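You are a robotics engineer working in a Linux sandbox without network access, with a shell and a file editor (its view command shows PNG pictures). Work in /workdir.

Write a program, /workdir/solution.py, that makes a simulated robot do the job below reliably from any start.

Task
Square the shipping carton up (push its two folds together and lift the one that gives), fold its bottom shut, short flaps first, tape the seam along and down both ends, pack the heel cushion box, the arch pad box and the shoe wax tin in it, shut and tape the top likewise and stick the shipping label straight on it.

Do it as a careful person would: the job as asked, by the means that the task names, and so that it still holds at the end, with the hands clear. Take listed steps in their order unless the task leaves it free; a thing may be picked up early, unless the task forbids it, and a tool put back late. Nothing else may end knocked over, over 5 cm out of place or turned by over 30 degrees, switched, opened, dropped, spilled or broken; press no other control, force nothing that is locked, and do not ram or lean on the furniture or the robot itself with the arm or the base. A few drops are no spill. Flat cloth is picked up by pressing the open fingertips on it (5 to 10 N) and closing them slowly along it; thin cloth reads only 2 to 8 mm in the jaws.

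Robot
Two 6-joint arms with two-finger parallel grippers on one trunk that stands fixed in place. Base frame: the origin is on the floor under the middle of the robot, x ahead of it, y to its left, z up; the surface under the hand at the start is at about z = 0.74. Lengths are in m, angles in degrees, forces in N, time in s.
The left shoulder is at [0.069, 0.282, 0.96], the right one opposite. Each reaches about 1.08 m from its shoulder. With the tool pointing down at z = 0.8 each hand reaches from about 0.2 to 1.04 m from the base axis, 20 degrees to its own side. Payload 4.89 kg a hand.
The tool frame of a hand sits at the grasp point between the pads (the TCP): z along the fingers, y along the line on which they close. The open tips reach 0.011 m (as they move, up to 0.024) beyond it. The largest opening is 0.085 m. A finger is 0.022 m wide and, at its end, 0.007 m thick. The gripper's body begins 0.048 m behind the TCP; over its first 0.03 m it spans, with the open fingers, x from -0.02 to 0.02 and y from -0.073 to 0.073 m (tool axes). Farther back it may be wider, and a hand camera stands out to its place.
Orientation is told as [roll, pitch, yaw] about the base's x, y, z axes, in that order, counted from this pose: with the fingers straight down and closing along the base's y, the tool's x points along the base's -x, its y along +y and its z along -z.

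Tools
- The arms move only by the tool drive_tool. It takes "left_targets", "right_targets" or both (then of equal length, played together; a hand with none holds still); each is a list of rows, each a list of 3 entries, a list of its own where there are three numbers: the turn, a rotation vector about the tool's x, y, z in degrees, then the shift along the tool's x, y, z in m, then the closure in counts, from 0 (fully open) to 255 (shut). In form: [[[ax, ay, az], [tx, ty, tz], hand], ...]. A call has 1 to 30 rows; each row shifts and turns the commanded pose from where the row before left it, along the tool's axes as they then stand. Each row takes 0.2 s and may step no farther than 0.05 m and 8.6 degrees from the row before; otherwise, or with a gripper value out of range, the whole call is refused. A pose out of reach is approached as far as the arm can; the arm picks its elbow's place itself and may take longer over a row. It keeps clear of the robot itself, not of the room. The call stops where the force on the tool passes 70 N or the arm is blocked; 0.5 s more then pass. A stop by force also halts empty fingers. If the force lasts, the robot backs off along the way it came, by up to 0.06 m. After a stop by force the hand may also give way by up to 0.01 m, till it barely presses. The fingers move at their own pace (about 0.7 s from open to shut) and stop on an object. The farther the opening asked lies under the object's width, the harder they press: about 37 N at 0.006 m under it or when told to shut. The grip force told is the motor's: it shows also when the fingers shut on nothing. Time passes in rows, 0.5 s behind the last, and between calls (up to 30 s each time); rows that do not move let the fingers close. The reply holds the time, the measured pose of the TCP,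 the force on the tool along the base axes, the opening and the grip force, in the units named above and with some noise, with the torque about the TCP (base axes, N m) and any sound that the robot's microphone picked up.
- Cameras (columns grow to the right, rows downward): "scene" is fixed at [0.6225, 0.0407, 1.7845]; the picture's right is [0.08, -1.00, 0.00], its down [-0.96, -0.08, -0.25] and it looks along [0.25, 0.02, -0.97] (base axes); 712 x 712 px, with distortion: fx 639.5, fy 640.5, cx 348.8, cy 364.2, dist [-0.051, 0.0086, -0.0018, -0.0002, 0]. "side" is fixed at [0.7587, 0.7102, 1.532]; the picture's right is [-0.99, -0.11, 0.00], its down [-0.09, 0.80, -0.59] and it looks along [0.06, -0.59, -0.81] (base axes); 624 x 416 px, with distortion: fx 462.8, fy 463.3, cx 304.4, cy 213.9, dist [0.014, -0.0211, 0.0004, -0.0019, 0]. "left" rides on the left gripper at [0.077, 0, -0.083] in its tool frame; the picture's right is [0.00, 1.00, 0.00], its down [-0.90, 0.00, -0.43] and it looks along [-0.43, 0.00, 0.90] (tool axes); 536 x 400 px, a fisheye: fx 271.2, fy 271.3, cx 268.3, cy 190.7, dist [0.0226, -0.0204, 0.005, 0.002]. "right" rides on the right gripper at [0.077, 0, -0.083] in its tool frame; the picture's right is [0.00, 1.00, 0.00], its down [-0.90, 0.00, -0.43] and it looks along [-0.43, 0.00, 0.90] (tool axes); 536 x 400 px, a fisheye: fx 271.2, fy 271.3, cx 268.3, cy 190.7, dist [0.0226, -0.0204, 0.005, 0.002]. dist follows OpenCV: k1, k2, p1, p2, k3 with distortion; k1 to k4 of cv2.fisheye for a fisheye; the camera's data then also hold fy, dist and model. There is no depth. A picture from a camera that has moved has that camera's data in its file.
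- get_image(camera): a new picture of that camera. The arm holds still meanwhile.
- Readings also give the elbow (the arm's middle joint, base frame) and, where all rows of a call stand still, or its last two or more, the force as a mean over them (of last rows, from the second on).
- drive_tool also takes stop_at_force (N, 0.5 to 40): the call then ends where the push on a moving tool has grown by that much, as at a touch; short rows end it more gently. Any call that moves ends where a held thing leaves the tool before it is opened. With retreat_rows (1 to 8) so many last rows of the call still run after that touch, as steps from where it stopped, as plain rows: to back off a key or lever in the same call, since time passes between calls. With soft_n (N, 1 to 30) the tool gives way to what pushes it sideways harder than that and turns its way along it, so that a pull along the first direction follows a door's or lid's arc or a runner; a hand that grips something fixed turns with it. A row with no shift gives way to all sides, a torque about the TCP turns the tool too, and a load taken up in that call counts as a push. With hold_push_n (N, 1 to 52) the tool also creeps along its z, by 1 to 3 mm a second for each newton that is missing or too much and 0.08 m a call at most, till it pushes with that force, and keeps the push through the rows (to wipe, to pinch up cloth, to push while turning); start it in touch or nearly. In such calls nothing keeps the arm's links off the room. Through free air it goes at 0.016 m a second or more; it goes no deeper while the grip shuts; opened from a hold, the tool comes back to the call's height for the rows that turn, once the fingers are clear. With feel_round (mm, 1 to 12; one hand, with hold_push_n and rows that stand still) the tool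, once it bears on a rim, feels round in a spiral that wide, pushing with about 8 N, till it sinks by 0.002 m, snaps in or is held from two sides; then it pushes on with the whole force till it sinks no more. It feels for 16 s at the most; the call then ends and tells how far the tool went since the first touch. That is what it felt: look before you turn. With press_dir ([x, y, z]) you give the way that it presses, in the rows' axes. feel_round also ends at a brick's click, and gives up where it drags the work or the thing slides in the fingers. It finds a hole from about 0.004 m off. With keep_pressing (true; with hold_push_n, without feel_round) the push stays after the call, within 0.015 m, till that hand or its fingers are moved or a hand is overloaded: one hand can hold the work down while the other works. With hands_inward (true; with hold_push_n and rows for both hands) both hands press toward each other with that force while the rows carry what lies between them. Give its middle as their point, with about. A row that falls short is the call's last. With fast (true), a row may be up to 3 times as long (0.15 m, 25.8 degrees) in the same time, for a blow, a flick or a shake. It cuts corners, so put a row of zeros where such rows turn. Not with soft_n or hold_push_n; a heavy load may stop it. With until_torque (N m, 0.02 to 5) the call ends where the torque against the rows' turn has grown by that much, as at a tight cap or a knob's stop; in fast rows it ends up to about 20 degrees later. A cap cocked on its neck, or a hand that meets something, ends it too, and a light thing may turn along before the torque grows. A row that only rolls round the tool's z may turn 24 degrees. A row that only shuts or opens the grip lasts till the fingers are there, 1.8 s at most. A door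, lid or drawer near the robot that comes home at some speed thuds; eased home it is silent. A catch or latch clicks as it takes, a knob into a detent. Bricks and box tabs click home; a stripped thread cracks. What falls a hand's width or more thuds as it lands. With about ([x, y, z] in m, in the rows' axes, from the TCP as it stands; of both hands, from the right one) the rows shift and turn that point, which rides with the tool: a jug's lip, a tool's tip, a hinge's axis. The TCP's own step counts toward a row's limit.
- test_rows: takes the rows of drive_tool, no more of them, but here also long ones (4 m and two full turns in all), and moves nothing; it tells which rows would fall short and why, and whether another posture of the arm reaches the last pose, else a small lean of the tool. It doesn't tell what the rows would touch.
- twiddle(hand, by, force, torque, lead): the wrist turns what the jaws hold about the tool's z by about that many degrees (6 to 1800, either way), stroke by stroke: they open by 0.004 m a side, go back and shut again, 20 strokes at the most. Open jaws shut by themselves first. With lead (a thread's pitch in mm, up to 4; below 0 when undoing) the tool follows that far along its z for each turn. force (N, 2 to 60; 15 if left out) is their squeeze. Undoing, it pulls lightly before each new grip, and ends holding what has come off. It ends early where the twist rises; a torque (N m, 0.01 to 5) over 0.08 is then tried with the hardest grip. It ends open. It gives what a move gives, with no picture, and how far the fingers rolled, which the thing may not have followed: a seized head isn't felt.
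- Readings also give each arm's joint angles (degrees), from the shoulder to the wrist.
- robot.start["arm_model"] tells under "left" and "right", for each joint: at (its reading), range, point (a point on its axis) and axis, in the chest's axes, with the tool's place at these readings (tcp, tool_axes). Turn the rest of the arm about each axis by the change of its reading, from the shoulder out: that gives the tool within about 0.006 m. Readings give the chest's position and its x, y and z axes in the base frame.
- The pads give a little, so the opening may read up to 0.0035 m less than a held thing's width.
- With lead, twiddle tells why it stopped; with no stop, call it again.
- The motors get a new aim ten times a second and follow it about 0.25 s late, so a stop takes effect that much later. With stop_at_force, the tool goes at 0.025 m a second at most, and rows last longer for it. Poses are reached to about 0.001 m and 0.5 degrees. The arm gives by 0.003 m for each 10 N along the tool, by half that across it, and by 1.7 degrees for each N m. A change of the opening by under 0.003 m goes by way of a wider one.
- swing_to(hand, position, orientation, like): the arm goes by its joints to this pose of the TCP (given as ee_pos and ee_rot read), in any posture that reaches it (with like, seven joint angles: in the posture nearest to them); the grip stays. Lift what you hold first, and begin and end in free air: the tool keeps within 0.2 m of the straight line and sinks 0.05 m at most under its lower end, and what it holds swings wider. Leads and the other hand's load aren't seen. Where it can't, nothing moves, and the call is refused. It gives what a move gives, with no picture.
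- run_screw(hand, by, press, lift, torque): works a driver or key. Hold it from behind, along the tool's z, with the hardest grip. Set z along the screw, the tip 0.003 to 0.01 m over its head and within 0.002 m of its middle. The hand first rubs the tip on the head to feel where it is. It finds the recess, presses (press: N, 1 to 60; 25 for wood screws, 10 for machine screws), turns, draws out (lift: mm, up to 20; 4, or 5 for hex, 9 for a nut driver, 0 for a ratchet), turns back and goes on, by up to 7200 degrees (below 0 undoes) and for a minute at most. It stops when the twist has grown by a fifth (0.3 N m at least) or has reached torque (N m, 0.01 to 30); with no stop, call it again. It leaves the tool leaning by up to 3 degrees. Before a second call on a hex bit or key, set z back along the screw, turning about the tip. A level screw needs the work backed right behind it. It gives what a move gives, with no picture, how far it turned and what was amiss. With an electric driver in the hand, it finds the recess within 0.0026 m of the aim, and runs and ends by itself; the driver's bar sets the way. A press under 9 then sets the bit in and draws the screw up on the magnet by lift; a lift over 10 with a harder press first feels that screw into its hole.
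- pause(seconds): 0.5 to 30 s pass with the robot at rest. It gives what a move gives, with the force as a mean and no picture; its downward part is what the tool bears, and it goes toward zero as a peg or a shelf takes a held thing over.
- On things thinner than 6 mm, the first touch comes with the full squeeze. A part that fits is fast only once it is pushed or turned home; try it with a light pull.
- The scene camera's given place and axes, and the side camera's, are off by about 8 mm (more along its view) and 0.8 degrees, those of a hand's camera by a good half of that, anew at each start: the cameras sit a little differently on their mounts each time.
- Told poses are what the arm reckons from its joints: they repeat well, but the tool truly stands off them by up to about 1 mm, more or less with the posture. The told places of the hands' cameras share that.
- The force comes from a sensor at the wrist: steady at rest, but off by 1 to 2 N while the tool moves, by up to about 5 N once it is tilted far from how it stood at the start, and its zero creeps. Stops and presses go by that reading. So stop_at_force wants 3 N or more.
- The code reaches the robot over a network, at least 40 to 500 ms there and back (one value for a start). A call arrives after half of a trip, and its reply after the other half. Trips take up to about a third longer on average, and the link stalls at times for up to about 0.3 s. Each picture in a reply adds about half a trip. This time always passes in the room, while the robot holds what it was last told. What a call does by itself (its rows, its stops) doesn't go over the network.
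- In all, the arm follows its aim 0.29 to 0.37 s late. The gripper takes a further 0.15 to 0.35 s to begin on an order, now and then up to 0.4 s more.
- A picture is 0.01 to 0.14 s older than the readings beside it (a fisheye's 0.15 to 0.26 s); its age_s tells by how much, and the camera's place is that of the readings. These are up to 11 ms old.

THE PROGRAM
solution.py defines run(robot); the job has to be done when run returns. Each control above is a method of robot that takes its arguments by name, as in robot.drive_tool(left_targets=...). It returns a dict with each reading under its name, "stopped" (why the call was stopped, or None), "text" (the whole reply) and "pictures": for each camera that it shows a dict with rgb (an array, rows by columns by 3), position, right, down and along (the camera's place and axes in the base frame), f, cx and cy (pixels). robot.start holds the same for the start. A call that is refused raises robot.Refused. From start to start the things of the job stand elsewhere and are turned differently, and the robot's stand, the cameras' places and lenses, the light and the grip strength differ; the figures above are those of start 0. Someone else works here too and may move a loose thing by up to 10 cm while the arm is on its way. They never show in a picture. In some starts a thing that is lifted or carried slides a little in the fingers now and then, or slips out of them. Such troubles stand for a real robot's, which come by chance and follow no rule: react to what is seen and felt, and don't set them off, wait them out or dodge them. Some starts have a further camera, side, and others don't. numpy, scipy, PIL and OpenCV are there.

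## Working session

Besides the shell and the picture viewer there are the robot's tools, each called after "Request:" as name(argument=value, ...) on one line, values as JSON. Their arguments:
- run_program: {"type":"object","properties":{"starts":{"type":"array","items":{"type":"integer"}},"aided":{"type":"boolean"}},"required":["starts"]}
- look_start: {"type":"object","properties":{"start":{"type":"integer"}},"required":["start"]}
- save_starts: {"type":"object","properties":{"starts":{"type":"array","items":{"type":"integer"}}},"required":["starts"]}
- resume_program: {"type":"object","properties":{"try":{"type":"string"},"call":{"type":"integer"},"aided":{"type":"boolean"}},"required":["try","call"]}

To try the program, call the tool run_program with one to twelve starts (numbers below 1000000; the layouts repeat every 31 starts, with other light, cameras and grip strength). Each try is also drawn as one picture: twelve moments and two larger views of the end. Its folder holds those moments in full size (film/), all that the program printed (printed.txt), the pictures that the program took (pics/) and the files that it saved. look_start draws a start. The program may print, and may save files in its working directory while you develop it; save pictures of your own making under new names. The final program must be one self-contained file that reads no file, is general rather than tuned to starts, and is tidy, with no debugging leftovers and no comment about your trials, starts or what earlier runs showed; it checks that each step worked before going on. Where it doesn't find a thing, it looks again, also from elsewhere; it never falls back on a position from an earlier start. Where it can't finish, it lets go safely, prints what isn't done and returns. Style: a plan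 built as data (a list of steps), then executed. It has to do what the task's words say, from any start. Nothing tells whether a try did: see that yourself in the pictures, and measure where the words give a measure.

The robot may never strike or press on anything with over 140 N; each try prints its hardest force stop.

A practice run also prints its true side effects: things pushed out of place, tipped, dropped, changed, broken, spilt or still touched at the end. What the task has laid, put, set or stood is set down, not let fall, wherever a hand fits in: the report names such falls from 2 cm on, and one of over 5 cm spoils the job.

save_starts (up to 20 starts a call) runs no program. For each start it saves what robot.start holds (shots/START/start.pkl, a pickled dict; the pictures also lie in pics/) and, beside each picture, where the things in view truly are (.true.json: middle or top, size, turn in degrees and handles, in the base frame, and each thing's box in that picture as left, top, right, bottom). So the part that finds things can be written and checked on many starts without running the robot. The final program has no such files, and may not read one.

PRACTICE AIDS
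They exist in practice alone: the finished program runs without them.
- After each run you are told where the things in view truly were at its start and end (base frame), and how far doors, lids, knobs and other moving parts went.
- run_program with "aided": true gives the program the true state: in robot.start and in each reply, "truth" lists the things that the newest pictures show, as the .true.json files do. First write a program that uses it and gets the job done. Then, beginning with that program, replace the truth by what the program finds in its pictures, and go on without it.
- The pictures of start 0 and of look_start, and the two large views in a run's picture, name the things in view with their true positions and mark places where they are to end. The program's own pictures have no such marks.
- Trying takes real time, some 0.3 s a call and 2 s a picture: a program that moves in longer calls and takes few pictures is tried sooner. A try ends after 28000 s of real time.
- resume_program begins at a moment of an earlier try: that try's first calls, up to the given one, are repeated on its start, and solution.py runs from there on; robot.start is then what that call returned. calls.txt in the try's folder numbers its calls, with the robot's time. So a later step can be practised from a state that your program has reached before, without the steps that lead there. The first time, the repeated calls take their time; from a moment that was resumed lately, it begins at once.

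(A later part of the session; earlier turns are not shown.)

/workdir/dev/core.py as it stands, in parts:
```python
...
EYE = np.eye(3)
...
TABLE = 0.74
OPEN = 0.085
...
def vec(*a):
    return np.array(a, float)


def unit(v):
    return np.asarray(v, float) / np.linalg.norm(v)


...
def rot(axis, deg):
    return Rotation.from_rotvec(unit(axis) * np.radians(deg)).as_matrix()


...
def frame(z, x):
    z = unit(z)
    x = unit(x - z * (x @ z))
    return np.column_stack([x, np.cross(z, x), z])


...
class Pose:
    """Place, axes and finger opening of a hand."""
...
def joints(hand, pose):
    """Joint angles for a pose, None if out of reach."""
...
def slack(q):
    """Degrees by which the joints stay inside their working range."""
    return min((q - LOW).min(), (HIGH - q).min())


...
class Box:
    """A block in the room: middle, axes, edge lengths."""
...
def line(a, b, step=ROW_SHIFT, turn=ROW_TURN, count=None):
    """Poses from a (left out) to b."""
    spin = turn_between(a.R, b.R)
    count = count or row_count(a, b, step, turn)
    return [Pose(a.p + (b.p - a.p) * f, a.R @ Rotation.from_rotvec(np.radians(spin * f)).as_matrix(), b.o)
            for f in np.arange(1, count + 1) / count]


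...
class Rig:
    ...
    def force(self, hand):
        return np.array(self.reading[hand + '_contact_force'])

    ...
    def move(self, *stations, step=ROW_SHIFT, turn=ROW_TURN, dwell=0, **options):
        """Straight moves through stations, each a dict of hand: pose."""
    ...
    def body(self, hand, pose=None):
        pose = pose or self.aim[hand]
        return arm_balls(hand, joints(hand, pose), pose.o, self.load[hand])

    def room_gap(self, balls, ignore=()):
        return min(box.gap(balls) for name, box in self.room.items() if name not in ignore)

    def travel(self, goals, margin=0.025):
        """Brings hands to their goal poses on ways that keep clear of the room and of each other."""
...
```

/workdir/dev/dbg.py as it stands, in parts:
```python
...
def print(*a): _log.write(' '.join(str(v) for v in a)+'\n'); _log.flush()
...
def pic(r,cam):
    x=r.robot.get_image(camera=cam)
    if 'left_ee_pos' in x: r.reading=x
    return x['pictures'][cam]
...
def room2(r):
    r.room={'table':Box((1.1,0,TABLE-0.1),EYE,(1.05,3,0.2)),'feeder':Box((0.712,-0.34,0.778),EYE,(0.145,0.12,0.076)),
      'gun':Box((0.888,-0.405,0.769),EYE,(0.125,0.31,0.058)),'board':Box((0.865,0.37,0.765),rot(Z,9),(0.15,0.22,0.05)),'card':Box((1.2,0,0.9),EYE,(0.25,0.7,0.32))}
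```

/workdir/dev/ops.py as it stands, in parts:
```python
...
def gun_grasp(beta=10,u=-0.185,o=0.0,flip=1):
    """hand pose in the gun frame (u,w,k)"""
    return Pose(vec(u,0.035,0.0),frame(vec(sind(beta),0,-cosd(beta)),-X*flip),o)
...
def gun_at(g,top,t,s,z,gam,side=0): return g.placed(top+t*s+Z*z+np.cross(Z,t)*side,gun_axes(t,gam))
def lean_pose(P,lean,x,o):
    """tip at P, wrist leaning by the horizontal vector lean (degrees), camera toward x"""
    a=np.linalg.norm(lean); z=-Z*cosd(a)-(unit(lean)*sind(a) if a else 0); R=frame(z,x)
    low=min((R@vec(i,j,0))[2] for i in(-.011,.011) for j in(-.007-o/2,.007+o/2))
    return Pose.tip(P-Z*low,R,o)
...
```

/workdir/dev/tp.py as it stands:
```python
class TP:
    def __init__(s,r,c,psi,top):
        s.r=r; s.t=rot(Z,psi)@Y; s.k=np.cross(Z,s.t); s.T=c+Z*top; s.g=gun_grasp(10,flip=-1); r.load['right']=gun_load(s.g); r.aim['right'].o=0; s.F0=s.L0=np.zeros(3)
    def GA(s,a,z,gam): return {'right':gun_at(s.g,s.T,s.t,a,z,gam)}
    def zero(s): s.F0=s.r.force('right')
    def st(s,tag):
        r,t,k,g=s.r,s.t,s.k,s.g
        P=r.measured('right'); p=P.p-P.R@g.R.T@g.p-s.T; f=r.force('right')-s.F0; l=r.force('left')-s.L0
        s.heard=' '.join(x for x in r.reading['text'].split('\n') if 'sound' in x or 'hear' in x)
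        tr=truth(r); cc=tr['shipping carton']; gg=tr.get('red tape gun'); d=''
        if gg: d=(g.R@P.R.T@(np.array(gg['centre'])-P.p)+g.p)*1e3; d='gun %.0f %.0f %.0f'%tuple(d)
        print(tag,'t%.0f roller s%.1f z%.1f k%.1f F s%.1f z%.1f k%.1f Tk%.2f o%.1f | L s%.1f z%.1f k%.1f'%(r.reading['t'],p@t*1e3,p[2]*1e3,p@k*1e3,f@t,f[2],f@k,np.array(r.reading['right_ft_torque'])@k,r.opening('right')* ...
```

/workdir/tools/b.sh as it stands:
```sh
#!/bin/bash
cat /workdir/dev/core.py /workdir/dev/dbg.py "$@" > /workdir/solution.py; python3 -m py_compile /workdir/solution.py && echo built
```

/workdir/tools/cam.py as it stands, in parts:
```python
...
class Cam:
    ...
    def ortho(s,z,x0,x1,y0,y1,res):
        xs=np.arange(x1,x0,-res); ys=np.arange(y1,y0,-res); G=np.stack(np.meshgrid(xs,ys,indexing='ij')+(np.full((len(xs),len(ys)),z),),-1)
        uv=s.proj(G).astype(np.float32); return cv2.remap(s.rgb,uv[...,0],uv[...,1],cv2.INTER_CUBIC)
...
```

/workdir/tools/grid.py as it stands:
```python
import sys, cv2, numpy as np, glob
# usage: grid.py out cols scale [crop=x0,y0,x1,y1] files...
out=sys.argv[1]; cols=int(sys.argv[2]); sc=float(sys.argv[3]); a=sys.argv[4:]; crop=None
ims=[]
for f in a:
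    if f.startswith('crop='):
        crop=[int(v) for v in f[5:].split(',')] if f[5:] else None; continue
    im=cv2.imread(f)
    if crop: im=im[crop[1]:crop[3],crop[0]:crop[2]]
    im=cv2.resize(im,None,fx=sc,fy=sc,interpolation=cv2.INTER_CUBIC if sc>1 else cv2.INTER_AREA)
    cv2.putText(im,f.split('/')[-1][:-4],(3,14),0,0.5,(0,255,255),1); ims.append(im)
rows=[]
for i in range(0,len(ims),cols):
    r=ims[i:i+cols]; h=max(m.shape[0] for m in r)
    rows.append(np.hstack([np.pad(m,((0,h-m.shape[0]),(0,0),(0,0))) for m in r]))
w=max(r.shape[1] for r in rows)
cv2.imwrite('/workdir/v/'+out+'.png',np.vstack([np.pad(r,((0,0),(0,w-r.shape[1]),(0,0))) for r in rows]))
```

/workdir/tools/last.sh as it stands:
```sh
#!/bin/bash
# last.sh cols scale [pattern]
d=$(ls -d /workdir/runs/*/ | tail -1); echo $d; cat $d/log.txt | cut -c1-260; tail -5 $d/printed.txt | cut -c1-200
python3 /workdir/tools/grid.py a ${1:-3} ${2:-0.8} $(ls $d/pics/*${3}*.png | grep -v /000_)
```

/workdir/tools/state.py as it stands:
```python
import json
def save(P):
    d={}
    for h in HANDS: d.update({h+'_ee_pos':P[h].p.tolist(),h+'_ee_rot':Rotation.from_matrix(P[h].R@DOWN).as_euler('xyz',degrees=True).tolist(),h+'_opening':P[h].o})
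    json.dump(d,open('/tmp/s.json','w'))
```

```bash
cd /workdir; tools/last.sh 3 0.85
```

```text
/workdir/runs/021_start2/
L t248 roller s-135.1 z-54.8 k0.6 F s1.6 z-5.7 k0.0 Tk-0.03 o21.9 | L s-2.0 z14.9 k2.0   | gun -142 51 -3 [0.681, -0.011, 0.881] -39.0 90 [90, 90]
press t250 roller s-125.2 z-56.4 k0.9 F s-2.8 z-0.3 k0.4 Tk0.43 o21.9 | L s-1.9 z15.3 k2.1   | gun -142 52 -3 [0.681, -0.011, 0.881] -39.0 90 [90, 90]
press t252 roller s-123.8 z-56.6 k0.5 F s-4.9 z-0.3 k0.0 Tk0.76 o21.9 | L s-1.1 z15.5 k2.5   | gun -142 52 -3 [0.681, -0.01, 0.882] -39.0 90 [90, 90]
press t253 roller s-122.7 z-57.2 k0.6 F s-5.3 z0.1 k-0.0 Tk0.92 o21.9 | L s-0.6 z16.0 k2.3   | gun -142 53 -3 [0.681, -0.01, 0.882] -39.0 90 [90, 90]
wall -0.12191966637062454
corner t257 roller s-109.0 z10.6 k0.8 F s-0.6 z-0.2 k-1.0 Tk-0.08 o21.9 | L s-1.4 z15.3 k1.9  heard: rip | gun -141 53 -3 [0.681, -0.01, 0.881] -39.0 90 [90, 90]
top t258 roller s-109.3 z9.5 k0.0 F s-3.1 z7.0 k-0.7 Tk0.25 o21.9 | L s-2.0 z15.2 k2.3  heard: rip | gun -142 52 -2 [0.681, -0.01, 0.881] -39.0 90 [90, 90]
top t260 roller s-81.8 z9.9 k0.0 F s-1.4 z10.4 k-1.0 Tk0.09 o21.9 | L s-2.5 z14.8 k1.6  heard: rip | gun -142 52 -3 [0.681, -0.01, 0.881] -39.0 90 [90, 90]
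top t262 roller s-52.4 z9.8 k0.3 F s-0.8 z11.0 k-0.4 Tk0.19 o21.9 | L s-2.0 z15.1 k1.6  heard: rip | gun -142 52 -3 [0.681, -0.01, 0.881] -39.0 90 [90, 90]
top t264 roller s-23.3 z9.5 k0.3 F s-1.9 z10.6 k-0.1 Tk0.29 o21.9 | L s-2.2 z15.0 k1.4  heard: rip | gun -142 52 -3 [0.681, -0.01, 0.881] -39.0 90 [90, 90]
off t266 roller s-22.9 z9.5 k0.4 F s-1.1 z10.2 k0.4 Tk0.29 o21.9 | L s-1.4 z1.6 k1.4   | gun -142 52 -3 [0.681, -0.011, 0.881] -39.0 90 [90, 90]
top t273 roller s25.6 z8.3 k0.6 F s-1.3 z7.6 k-1.1 Tk0.61 o21.9 | L s0.4 z0.5 k0.7  heard: rip, rip | gun -142 53 -2 [0.681, -0.011, 0.881] -39.0 90 [90, 90]
top t276 roller s75.8 z7.4 k0.6 F s-1.0 z5.4 k-0.4 Tk0.64 o21.9 | L s0.5 z1.3 k0.8  heard: rip, rip | gun -142 52 -3 [0.681, -0.01, 0.881] -39.0 90 [90, 90]
h2 t280 roller s76.1 z7.3 k0.5 F s-1.6 z5.6 k-0.7 Tk0.69 o21.9 | L s2.2 z16.5 k1.0   | gun -142 53 -3 [0.681, -0.01, 0.881] -39.0 90 [90, 90]
edge t282 roller s119.3 z1.2 k1.5 F s0.3 z0.7 k-0.3 Tk-0.17 o21.9 | L s2.2 z17.2 k1.4  heard: rip | gun -142 52 -3 [0.681, -0.01, 0.881] -39.0 90 [90, 90]
corner t284 roller s128.3 z-6.5 k0.9 F s-0.3 z0.0 k-0.6 Tk-0.24 o21.9 | L s1.9 z17.4 k1.6   | gun -142 52 -3 [0.681, -0.01, 0.881] -39.0 90 [90, 90]
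corner t285 roller s125.5 z-13.1 k0.0 F s3.0 z1.8 k-0.9 Tk-0.30 o21.9 | L s2.0 z17.1 k1.1   | gun -142 52 -2 [0.681, -0.01, 0.881] -39.0 90 [90, 90]
down t287 roller s125.8 z-17.6 k-3.3 F s14.5 z17.3 k-1.7 Tk0.95 o22.4 | L s-1.4 z15.7 k2.2  heard: rip | gun -142 53 -2 [0.682, -0.012, 0.881] -39.0 90 [90, 90]
down t289 roller s126.2 z-34.7 k-2.7 F s18.6 z17.9 k0.2 Tk1.36 o24.8 | L s-6.7 z14.6 k-0.3   | gun -147 57 -2 [0.692, -0.019, 0.881] -37.0 90 [90, 90]
cut38 t290 roller s127.4 z-34.9 k-3.6 F s19.8 z20.6 k0.5 Tk1.13 o25.1 | L s-6.4 z14.4 k-0.4   | gun -147 58 -1 [0.698, -0.022, 0.881] -36.0 90 [90, 90]
away t292 roller s156.1 z-53.2 k0.9 F s-0.1 z-0.5 k-1.2 Tk-0.19 o22.4 | L s-3.8 z15.7 k0.7   | gun -144 51 -1 [0.698, -0.022, 0.881] -36.0 90 [90, 90]
```

```bash
cd /workdir && ls runs/021_start2/pics runs/021_start2/film runs/017_start2/pics | tr '\n' ' '; ls v | tr '\n' ' '; cat tools/cam.py
```

```text
runs/017_start2/pics: 122_side.json 122_side.png 133_side.json 133_side.png 138_right.json 138_right.png 141_right.json 141_right.png 143_right.json 143_right.png 146_right.json 146_right.png 147_side.json 147_side.png 148_left.json 148_left.png  runs/021_start2/film: 00_246s.png 01_246s.png 02_260s.png 03_260s.png 04_276s.png 05_276s.png 06_289s.png 07_289s.png 08_292s.png 09_292s.png 10_301s.png 11_301s.png  runs/021_start2/pics: 150_left.json 150_left.png 173_scene.json 173_scene.png 176_scene.json 176_scene.png 177_side.json 177_side.png 180_left.json 180_left.png a.png b.png card.png gun.png mont0.png mont1.png mont2.png import numpy as np, cv2, json
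class Cam:
    def __init__(s,d):
        if isinstance(d,str):
            f=d; d=json.load(open(f[:-4]+'.json')); d['rgb']=cv2.imread(f)[...,::-1].copy()
        s.d=d; s.rgb=d['rgb']; s.p=np.array(d['position'],float); s.R=np.array([d['right'],d['down'],d['along']],float)
        s.K=np.array([[d['f'],0,d['cx']],[0,d.get('fy',d['f']),d['cy']],[0,0,1.]]); s.D=np.array(d.get('dist',[0,0,0,0,0]),float); s.fish=d.get('model')=='fisheye'
    def proj(s,P):
        P=np.asarray(P,float); q=(P-s.p)@s.R.T; x,y,z=q[...,0],q[...,1],q[...,2]; k=s.D
        if s.fish:
            r=np.hypot(x,y)+1e-12; t=np.arctan2(r,z); td=t*(1+k[0]*t**2+k[1]*t**4+k[2]*t**6+k[3]*t**8); u,v=x/r*td,y/r*td
        else:
            x,y=x/z,y/z; r2=x*x+y*y; f=1+k[0]*r2+k[1]*r2**2+k[4]*r2**3
            u=x*f+2*k[2]*x*y+k[3]*(r2+2*x*x); v=y*f+k[2]*(r2+2*y*y)+2*k[3]*x*y
        return np.stack([u*s.K[0,0]+s.K[0,2],v*s.K[1,1]+s.K[1,2]],-1)
    def ray(s,uv):
        uv=np.asarray(uv,float).reshape(-1,1,2)
        n=(cv2.fisheye.undistortPoints(uv,s.K,s.D) if s.fish else cv2.undistortPoints(uv,s.K,s.D)).reshape(-1,2)
        d=np.c_[n,np.ones(len(n))]@s.R; return d/np.linalg.norm(d,axis=1,keepdims=True)
    def onz(s,uv,z):
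        d=s.ray(uv); return s.p+d*((z-s.p[2])/d[:,2])[:,None]
    def ortho(s,z,x0,x1,y0,y1,res):
        xs=np.arange(x1,x0,-res); ys=np.arange(y1,y0,-res); G=np.stack(np.meshgrid(xs,ys,indexing='ij')+(np.full((len(xs),len(ys)),z),),-1)
        uv=s.proj(G).astype(np.float32); return cv2.remap(s.rgb,uv[...,0],uv[...,1],cv2.INTER_CUBIC)
def tri(obs):
    A=np.zeros((3,3)); b=np.zeros(3)
    for c,uv in obs:
        d=c.ray(uv)[0]; M=np.eye(3)-np.outer(d,d); A+=M; b+=M@c.p
    P=np.linalg.solve(A,b); return P,[np.round(c.proj(P)-uv,1).tolist() for c,uv in obs]
```

View /workdir/v/a.png

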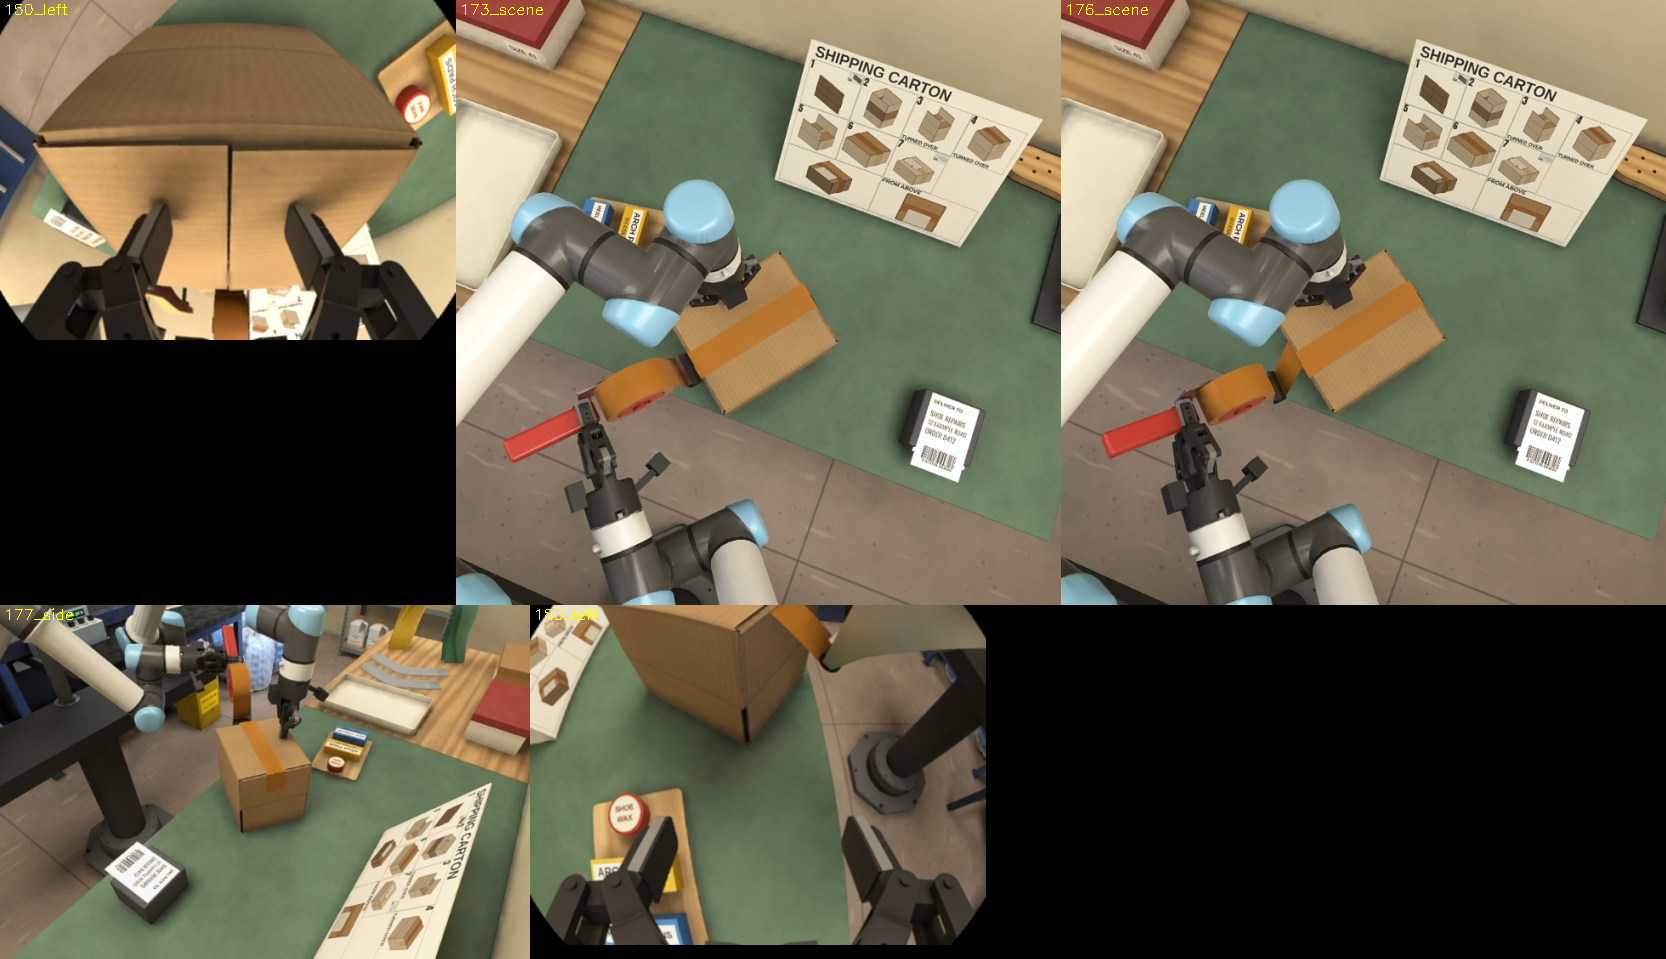

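```bash
cd /workdir && python3 - <<'E'
import sys; sys.path.insert(0,'tools')
from cam import *
from PIL import Image
ims=[]
for f in ['runs/017_start2/pics/138_right.png','runs/017_start2/pics/141_right.png','runs/017_start2/pics/146_right.png']:
    ims.append(Image.open(f))
W=Image.new('RGB',(1608,900))
for i,a in enumerate(ims): W.paste(a,(536*i,0))
a=Image.open('runs/021_start2/pics/173_scene.png').crop((200,380,330,500)).resize((540,500),Image.LANCZOS); W.paste(a,(0,400))
a=Image.open('runs/021_start2/pics/176_scene.png').crop((190,380,320,500)).resize((540,500),Image.LANCZOS); W.paste(a,(540,400))
a=Image.open('runs/021_start2/pics/180_left.png').crop((270,0,400,120)).resize((528,500),Image.LANCZOS); W.paste(a,(1080,400))
W.save('v/b.png')
E
```

```text
(no output)
```

View /workdir/v/b.png

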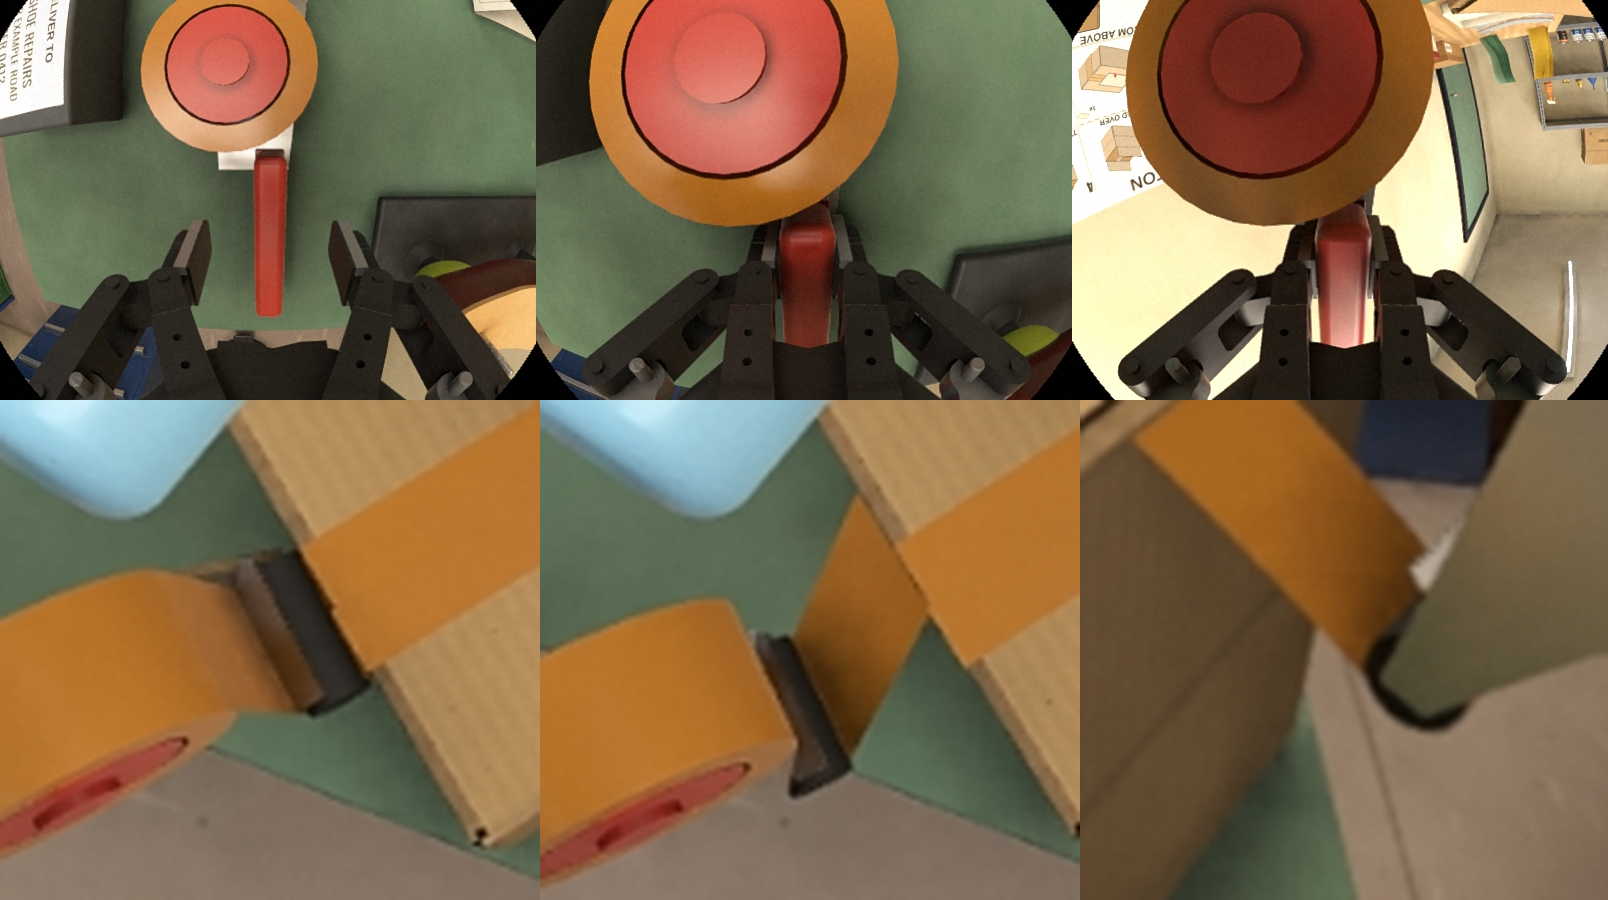

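View /workdir/v/gun.png

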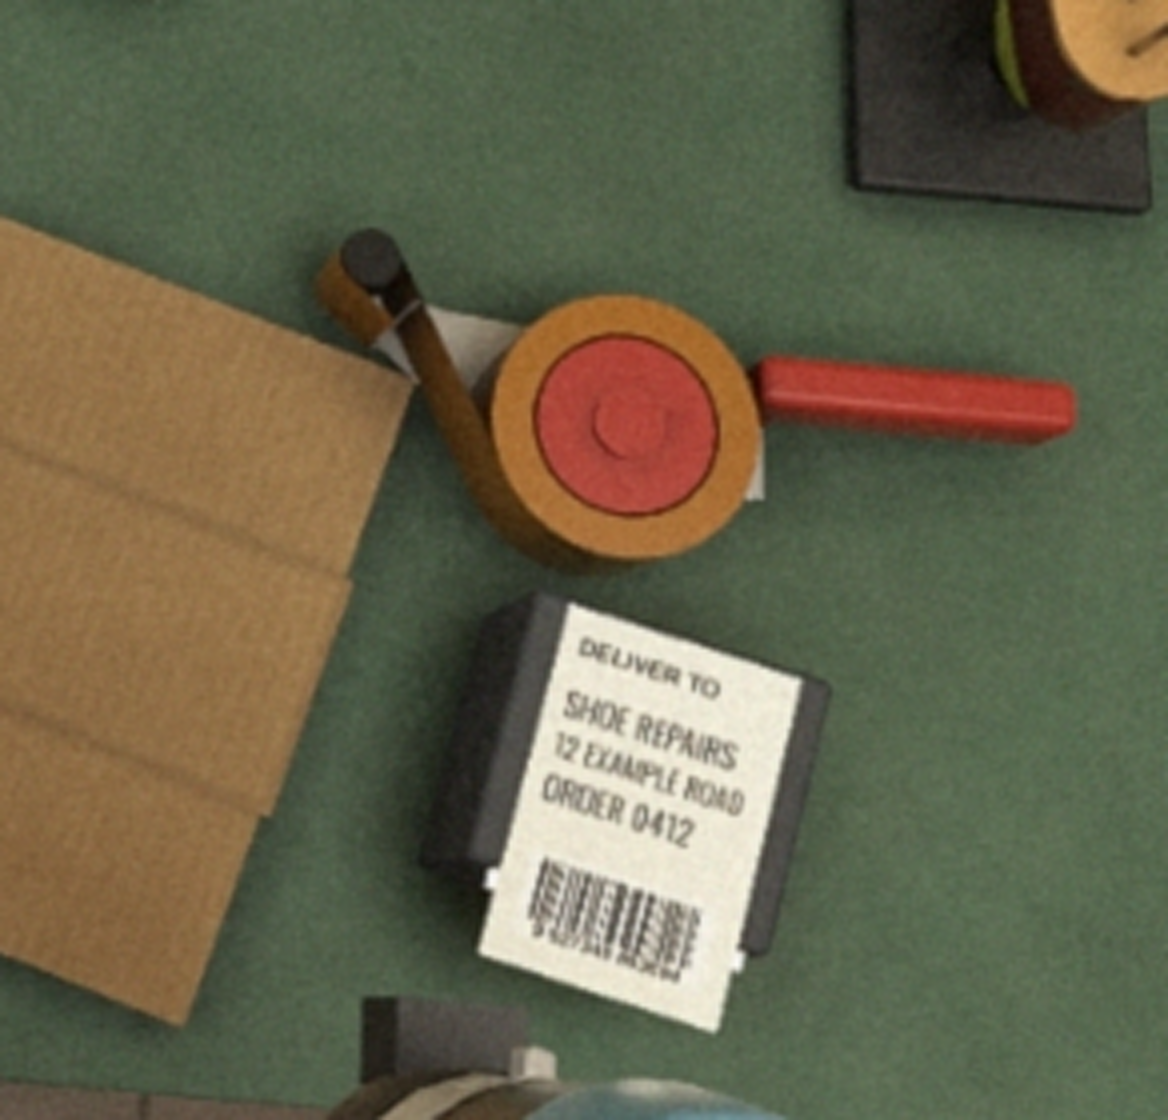

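```bash
cd /workdir && cat >> dev/ops.py <<'E'
CAM_AT=vec(0.077,0,-0.083); CAM_AXES=np.array([[0,1,0],[-0.902,0,-0.432],[-0.432,0,0.902]])
def view_pose(eye,target,up,o=OPEN):
    """hand pose that puts its camera at eye, looking at target, the picture's top toward up"""
    z=unit(target-eye); d=-unit(up-z*(up@z)); R=np.column_stack([np.cross(d,z),d,z])@CAM_AXES
    R=frame(R[:,2],R[:,0]); return Pose(eye-R@CAM_AT,R,o)
E
cat > dev/e9.py <<'E'
@guarded
def run(r):
    room2(r); r.room['carton']=Box((0.788,-0.02,0.745),EYE,(0.28,0.4,0.02))
    N=vec(0.932,-0.27,0.79)
    r.travel({'right':view_pose(N+Z*0.125,N,Y),'left':view_pose(vec(0.86,0.37,0.98),vec(0.865,0.37,0.76),X)},margin=0.008); pic(r,'right'); pic(r,'left')
    r.travel({'right':view_pose(N+vec(-0.02,0.08,0.09),N-Z*0.02,-Y)},margin=0.008); pic(r,'right')
    F=vec(0.66,-0.34,0.815)
    r.travel({'right':view_pose(F+vec(0.02,0,0.17),F+X*0.03,X)},margin=0.008); pic(r,'right')
    r.travel({'right':view_pose(F+vec(-0.13,0,0.04),F,Z)},margin=0.008); pic(r,'right')
    r.travel({'right':view_pose(F+vec(-0.09,0.11,0.06),F,Z)},margin=0.008); pic(r,'right')
E
tools/b.sh dev/ops.py dev/e9.py; python3 tools/dry.py /workdir/shots/2/start.pkl
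```

```text
built
   !! call 1 run line 455 {'r-gun': -0.0035, 'left limit': array([ -7.,  38.,  93., 157.,  87., 173.])}
FAIL a pose is out of reach for the right hand
 t=5.8 |l 828.9 370.0 871.1 F0.0 0.0 0.0 o85.0 |r 932.0 -303.6 806.9 F0.0 0.0 0.0 o85.0
[]
  T  carton[0.681, -0.011, 0.881] y-39 t0
calls 1 sim 6 cpu 0.2
```

```bash
cd /workdir && cat >> dev/ops.py <<'E'
def any_view(r,hand,eye,target):
    best=None
    for a in range(0,360,15):
        P=view_pose(eye,target,rot(Z,a)@X+Z*0.3); sc=min(slack(joints(hand,P)),r.room_gap(r.body(hand,P))*1000,25)
        if best is None or sc>best[0]: best=(sc,P)
    print('view',best[0]); return best[1]
E
cat > dev/e9.py <<'E'
@guarded
def run(r):
    room2(r); r.room['carton']=Box((0.788,-0.02,0.745),EYE,(0.28,0.4,0.02))
    N=vec(0.932,-0.27,0.79); F=vec(0.66,-0.34,0.815)
    r.travel({'left':any_view(r,'left',vec(0.86,0.37,0.98),vec(0.865,0.37,0.76))},margin=0.008); pic(r,'left')
    for eye,tg in((N+Z*0.11,N),(N+vec(-0.05,0.06,0.08),N-Z*0.02),(F+vec(0.02,0,0.17),F+X*0.03),(F+vec(-0.15,0,0.06),F),(F+vec(-0.06,0.14,0.06),F)):
        r.travel({'right':any_view(r,'right',eye,tg)},margin=0.008); pic(r,'right')
E
tools/b.sh dev/ops.py dev/e9.py; python3 tools/dry.py /workdir/shots/2/start.pkl
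```

```text
built
view 25
view 0.7206039551465627
   !! call 2 run line 463 {'r-gun': 0.0007}
view 0.2305781550598074
   !! call 4 run line 463 {'r-gun': 0.0002}
view 25
view 25
   !! call 6 run line 463 {'r-feeder': 0.008}
view 25
calls 7 sim 33 cpu 0.9
```

```bash
cd /workdir && sed -i 's/(N+Z\*0.11,N),(N+vec(-0.05,0.06,0.08),N-Z\*0.02)/(N+Z*0.13,N),(N+vec(-0.05,0.07,0.10),N-Z*0.02)/' dev/e9.py && tools/b.sh dev/ops.py dev/e9.py; python3 tools/dry.py /workdir/shots/2/start.pkl
```

```text
built
view 25
view 2.9117124414791227
   !! call 2 run line 463 {'r-gun': 0.0029}
view 13.22489685587706
view 25
view 25
   !! call 5 run line 463 {'r-feeder': 0.008}
view 25
calls 6 sim 30 cpu 0.8
```

Request:
run_program(starts=[2], aided=true)

```text
start 2: the program ran to its end; ended at 32 s after 12 calls; force stops 0; side effects: none; picture: runs/022_start2/film.png
truly, at the start (base frame, m): shipping carton middle [0.788, 0.07, 0.742], turned -90.0 degrees; heel cushion box middle [0.853, 0.449, 0.767], turned -171.0 degrees; shipping carton inside top [0.743, 0.07, 0.833], turned -90.0 degrees; arch pad box middle [0.865, 0.37, 0.764], turned -171.0 degrees; shoe wax tin middle [0.877, 0.292, 0.761], turned -171.0 degrees; shipping label middle [0.709, -0.34, 0.815], turned -90.0 degrees; shipping carton back bottom flap middle [0.692, -0.11, 0.752], turned to 0.0 degrees (shut 90.0, open 0.0); shipping carton right bottom flap middle [0.696, -0.13, 0.745], turned to -0.0 degrees (shut 90.0, open 0.0); shipping carton back wall middle [0.788, -0.11, 0.752], turned to 178.0 degrees (shut 90.0, open 0.0); shipping carton right wall middle [0.788, -0.13, 0.745], turned to 2.0 degrees (shut 90.0, open 0.0); label feeder middle [0.723, -0.34, 0.777],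 turned -90.0 degrees; shipping carton back top flap middle [0.884, -0.11, 0.752], turned to 0.0 degrees (shut 90.0, open 0.0); shipping carton right top flap middle [0.88, -0.13, 0.745], turned to -0.0 degrees (shut 90.0, open 0.0); shipping carton front bottom flap middle [0.692, 0.07, 0.742], turned to 0.0 degrees (shut 90.0, open 0.0); shipping carton left bottom flap middle [0.696, 0.09, 0.749], turned to 0.0 degrees (shut 90.0, open 0.0); shipping carton left wall middle [0.788, 0.09, 0.749], turned to 2.0 degrees (shut 90.0, open 0.0)
truly, at the end (base frame, m): shipping carton middle [0.788, 0.07, 0.742], turned -90.0 degrees; heel cushion box middle [0.853, 0.449, 0.767], turned -171.0 degrees; shipping carton inside top [0.743, 0.07, 0.833], turned -90.0 degrees; arch pad box middle [0.865, 0.37, 0.764], turned -171.0 degrees; shoe wax tin middle [0.877, 0.292, 0.761], turned -171.0 degrees; shipping label middle [0.709, -0.34, 0.815], turned -90.0 degrees; order board middle [0.865, 0.372, 0.744], turned -171.0 degrees; label feeder middle [0.723, -0.34, 0.777], turned -90.0 degrees; shipping carton right bottom flap middle [0.696, -0.13, 0.745], turned to -0.0 degrees (shut 90.0, open 0.0); shipping carton back bottom flap middle [0.692, -0.11, 0.752], turned to 0.0 degrees (shut 90.0, open 0.0); shipping carton right wall middle [0.788, -0.13, 0.745], turned to 2.0 degrees (shut 90.0, open 0.0); shipping carton back wall middle [0.788, -0.11, 0.752], turned to 178.0 degrees (shut 90.0, open 0.0); shipping carton left top flap middle [0.88, 0.09, 0.749], turned to 0.0 degrees (shut 90.0, open 0.0); shipping carton left wall middle [0.788, 0.09, 0.749], turned to 2.0 degrees (shut 90.0, open 0.0); red tape gun middle [0.888, -0.405, 0.769], turned 90.0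 degrees; shipping carton front top flap middle [0.884, 0.07, 0.742], turned to 0.0 degrees (shut 90.0, open 0.0)
truly, parts that move: shipping carton back bottom flap turns from 90 (shut) to 0 (open) degrees: 0 at the start, 0 to 0 on the way, 0 at the end; shipping carton right bottom flap turns from 90 (shut) to 0 (open) degrees: -0 at the start, -0 to -0 on the way, -0 at the end; shipping carton back wall turns from 90 (shut) to 0 (open) degrees: 178 at the start, 178 to 178 on the way, 178 at the end; shipping carton right wall turns from 90 (shut) to 0 (open) degrees: 2 at the start, 2 to 2 on the way, 2 at the end; shipping carton back top flap turns from 90 (shut) to 0 (open) degrees: 0 at the start, 0 to 0 on the way, 0 at the end; shipping carton right top flap turns from 90 (shut) to 0 (open) degrees: -0 at the start, -0 to -0 on the way, -0 at the end; shipping carton front bottom flap turns from 90 (shut) to 0 (open) degrees: 0 at the start, 0 to 0 on the way, 0 at the end; shipping carton left bottom flap turns from 90 (shut) to 0 (open) degrees: 0 at the start, 0 to 0 on the way, 0 at the end
```

```bash
cd /workdir; tools/last.sh 3 1.1
```

```text
/workdir/runs/022_start2/
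view 25
view 2.9117124414791227
view 13.22489685587706
view 25
view 25
view 25
```

View /workdir/v/a.png

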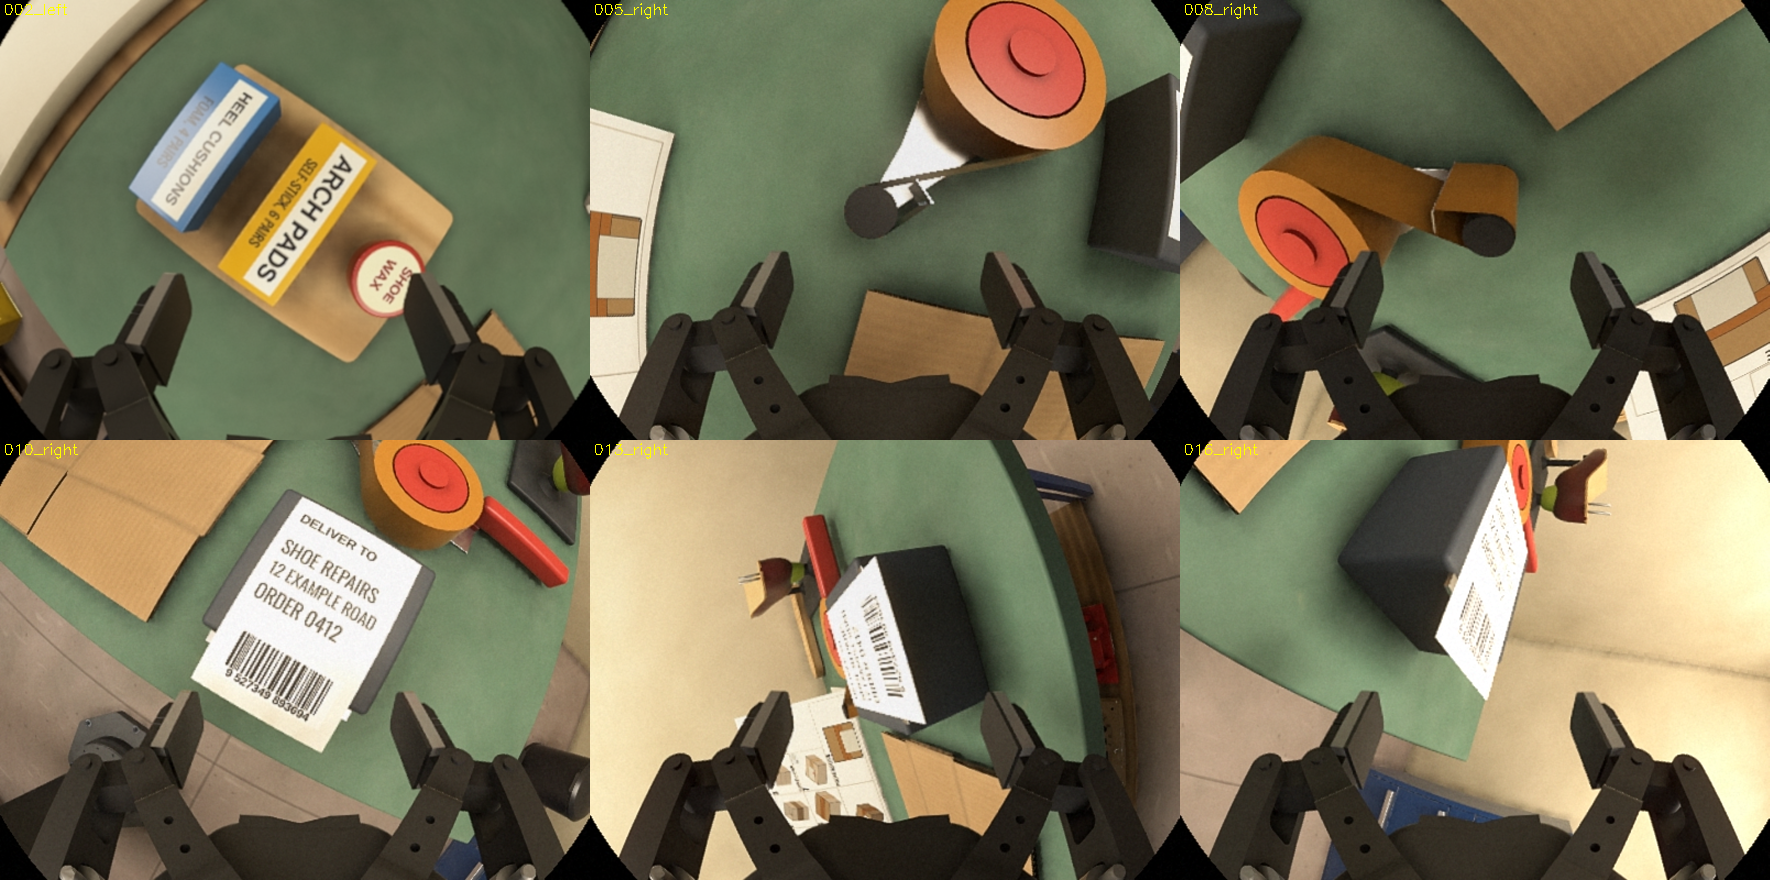

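```bash
cd /workdir && python3 - <<'E'
import sys; sys.path.insert(0,'tools')
from cam import *
from PIL import Image,ImageDraw
c=Cam('runs/022_start2/pics/005_right.png'); print(c.p)
W=Image.new('RGB',(1600,800))
a=Image.fromarray(c.ortho(0.795,0.89,0.97,-0.31,-0.23,0.0001)); d=ImageDraw.Draw(a)
for i in range(0,800,100): d.line((i,0,i,8),'yellow'); d.line((0,i,8,i),'yellow')
W.paste(a,(0,0))
b=Image.open('runs/022_start2/pics/008_right.png').crop((200,130,320,250)).resize((800,800),Image.LANCZOS); W.paste(b,(800,0))
W.save('v/b.png')
E
```

```text
[ 0.9307 -0.2695  0.9211]
```

View /workdir/v/b.png

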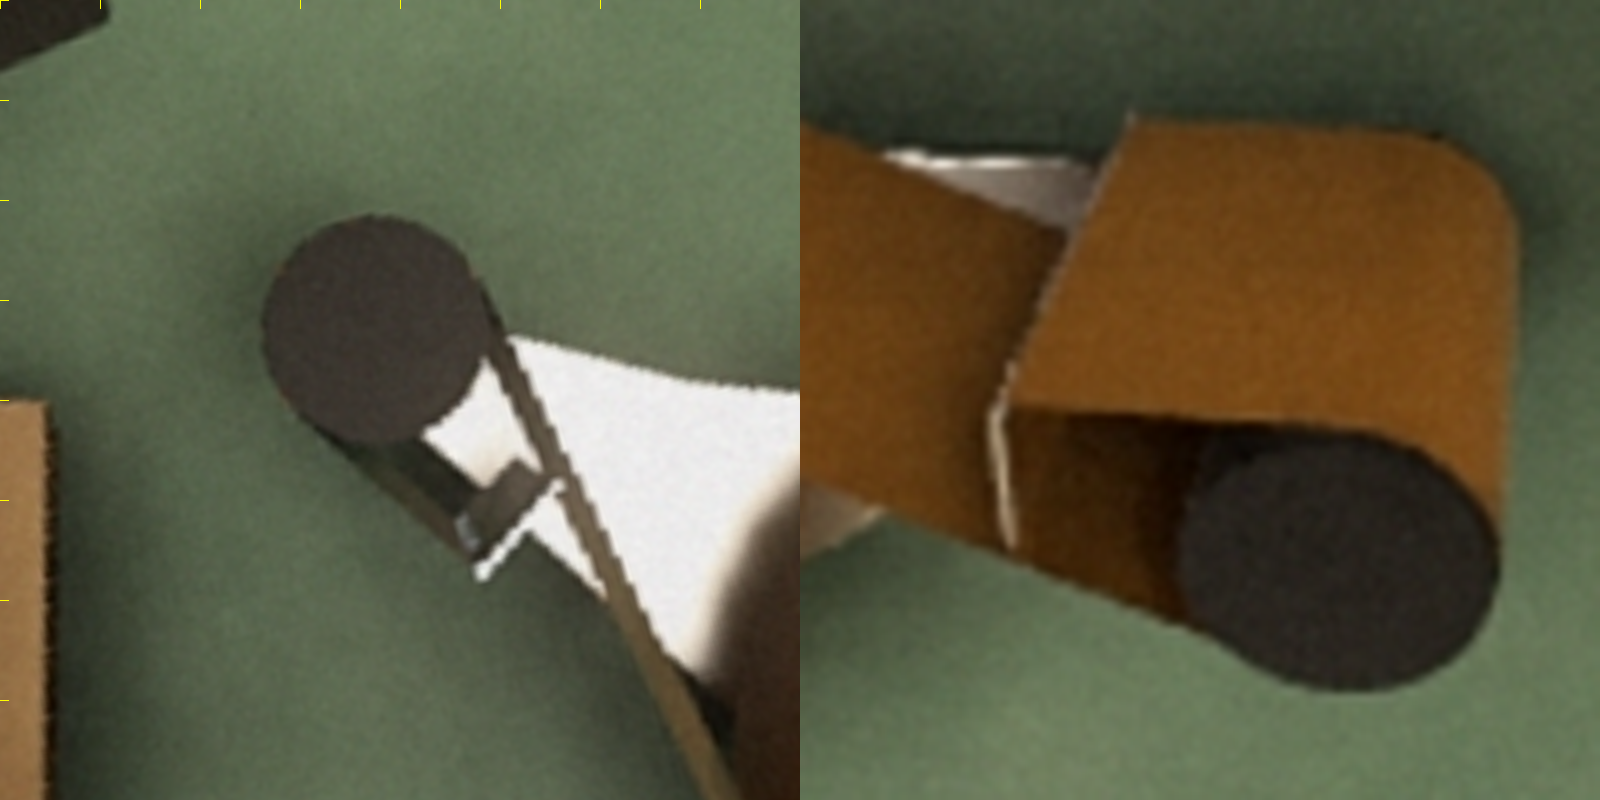

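```bash
cd /workdir && sed -n '/^12[0-9] /p;/^13[0-9] /p' runs/021_start2/calls.txt | tr '\n' ';'; cat > dev/e10.py <<'E'
@guarded
def run(r):
    room2(r); del r.room['gun']
    p=TP(r,vec(0.739,0.0602,TABLE),51,0.195); GA,st,t,k,T=p.GA,p.st,p.t,p.k,p.T; r.aim['left'].o=0.0
    p.F0=vec(0,0,-5.7)+t*1.3
    H=lambda z: lean_pose(T-k*0.065+t*0.0+Z*z,-k*8,-k,0.0)
    r.move({'left':H(-0.006)},GA(0.08,0.007,30),dwell=1); st('h2')
    r.move(GA(0.095,0.008,8),step=0.012,turn=5,dwell=1); st('top')
    r.move(GA(0.11,0.008,2),step=0.006,dwell=1); st('top')
    r.move(GA(0.119,0.002,0),step=0.005,dwell=1); st('corner')
    r.move(GA(0.123,-0.005,0),step=0.005,dwell=1); st('corner')
    for z in(-0.012,-0.02,-0.035,-0.05):
        r.move(GA(0.123,z,0),step=0.008,dwell=1); st('down')
        if np.linalg.norm(r.force('right')-p.F0)>14: break
    pic(r,'scene')
    for gam in(10,20,28,35,42,48,54,60,66):
        r.move(GA(0.124,-0.05,gam),turn=4,dwell=1); st('cut%d'%gam)
        if 'snap' in p.heard or np.linalg.norm(r.force('right')-p.F0)>14: break
    pic(r,'scene')
    r.move(GA(0.15,-0.05,gam),step=0.008,dwell=1); st('away'); pic(r,'scene')
E
tools/b.sh dev/ops.py dev/tp.py dev/e10.py; python3 - <<'E'
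exec(open('/workdir/dev/core.py').read()); exec(open('/workdir/dev/ops.py').read()); exec(open('/workdir/tools/state.py').read())
t=rot(Z,51)@Y;k=np.cross(Z,t);T=vec(0.739,0.0602,0.935)
save({'left':lean_pose(T-k*0.065,-k*8,-k,0.0),'right':gun_at(gun_grasp(10,flip=-1),T,t,0.076,0.007,34)})
for top in(0.935,0.848):
  for gam in(30,10,0,-10,-20): print(top,gam,joints('right',gun_at(gun_grasp(10,flip=-1),vec(0.739,0.06,top),t,0.124,-0.05,gam)).round())
E
python3 tools/dry.py /tmp/s.json | grep '!!'
```

```text
120 265.9 s drive_tool;121 269.5 s drive_tool;122 272.6 s drive_tool;123 275.6 s drive_tool;124 277.5 s drive_tool;125 279.6 s drive_tool;126 281.9 s drive_tool;127 283.8 s drive_tool;128 285.2 s drive_tool;129 287.0 s drive_tool;130 288.6 s drive_tool;131 288.8 s get_image;132 290.4 s drive_tool;133 292.2 s drive_tool;134 292.4 s get_image;135 292.6 s get_image;136 299.8 s drive_tool;137 300.8 s drive_tool;138 301.0 s get_image;built
0.935 30 [ 45.  47.  97. 229.  93. -60.]
0.935 10 [ 49.  56.  93. 237.  98. -80.]
0.935 0 [ 50.  61.  90. 241.  99. -90.]
0.935 -10 [  50.   66.   87.  245.   99. -100.]
0.935 -20 [  50.   71.   84.  249.   98. -110.]
0.848 30 [ 45.  58.  94. 237.  93. -60.]
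0.848 10 [ 49.  67.  88. 243.  98. -80.]
0.848 0 [ 50.  72.  85. 247.  99. -90.]
0.848 -10 [  50.   77.   81.  249.   99. -100.]
0.848 -20 [  50.   82.   76.  252.   98. -110.]
```

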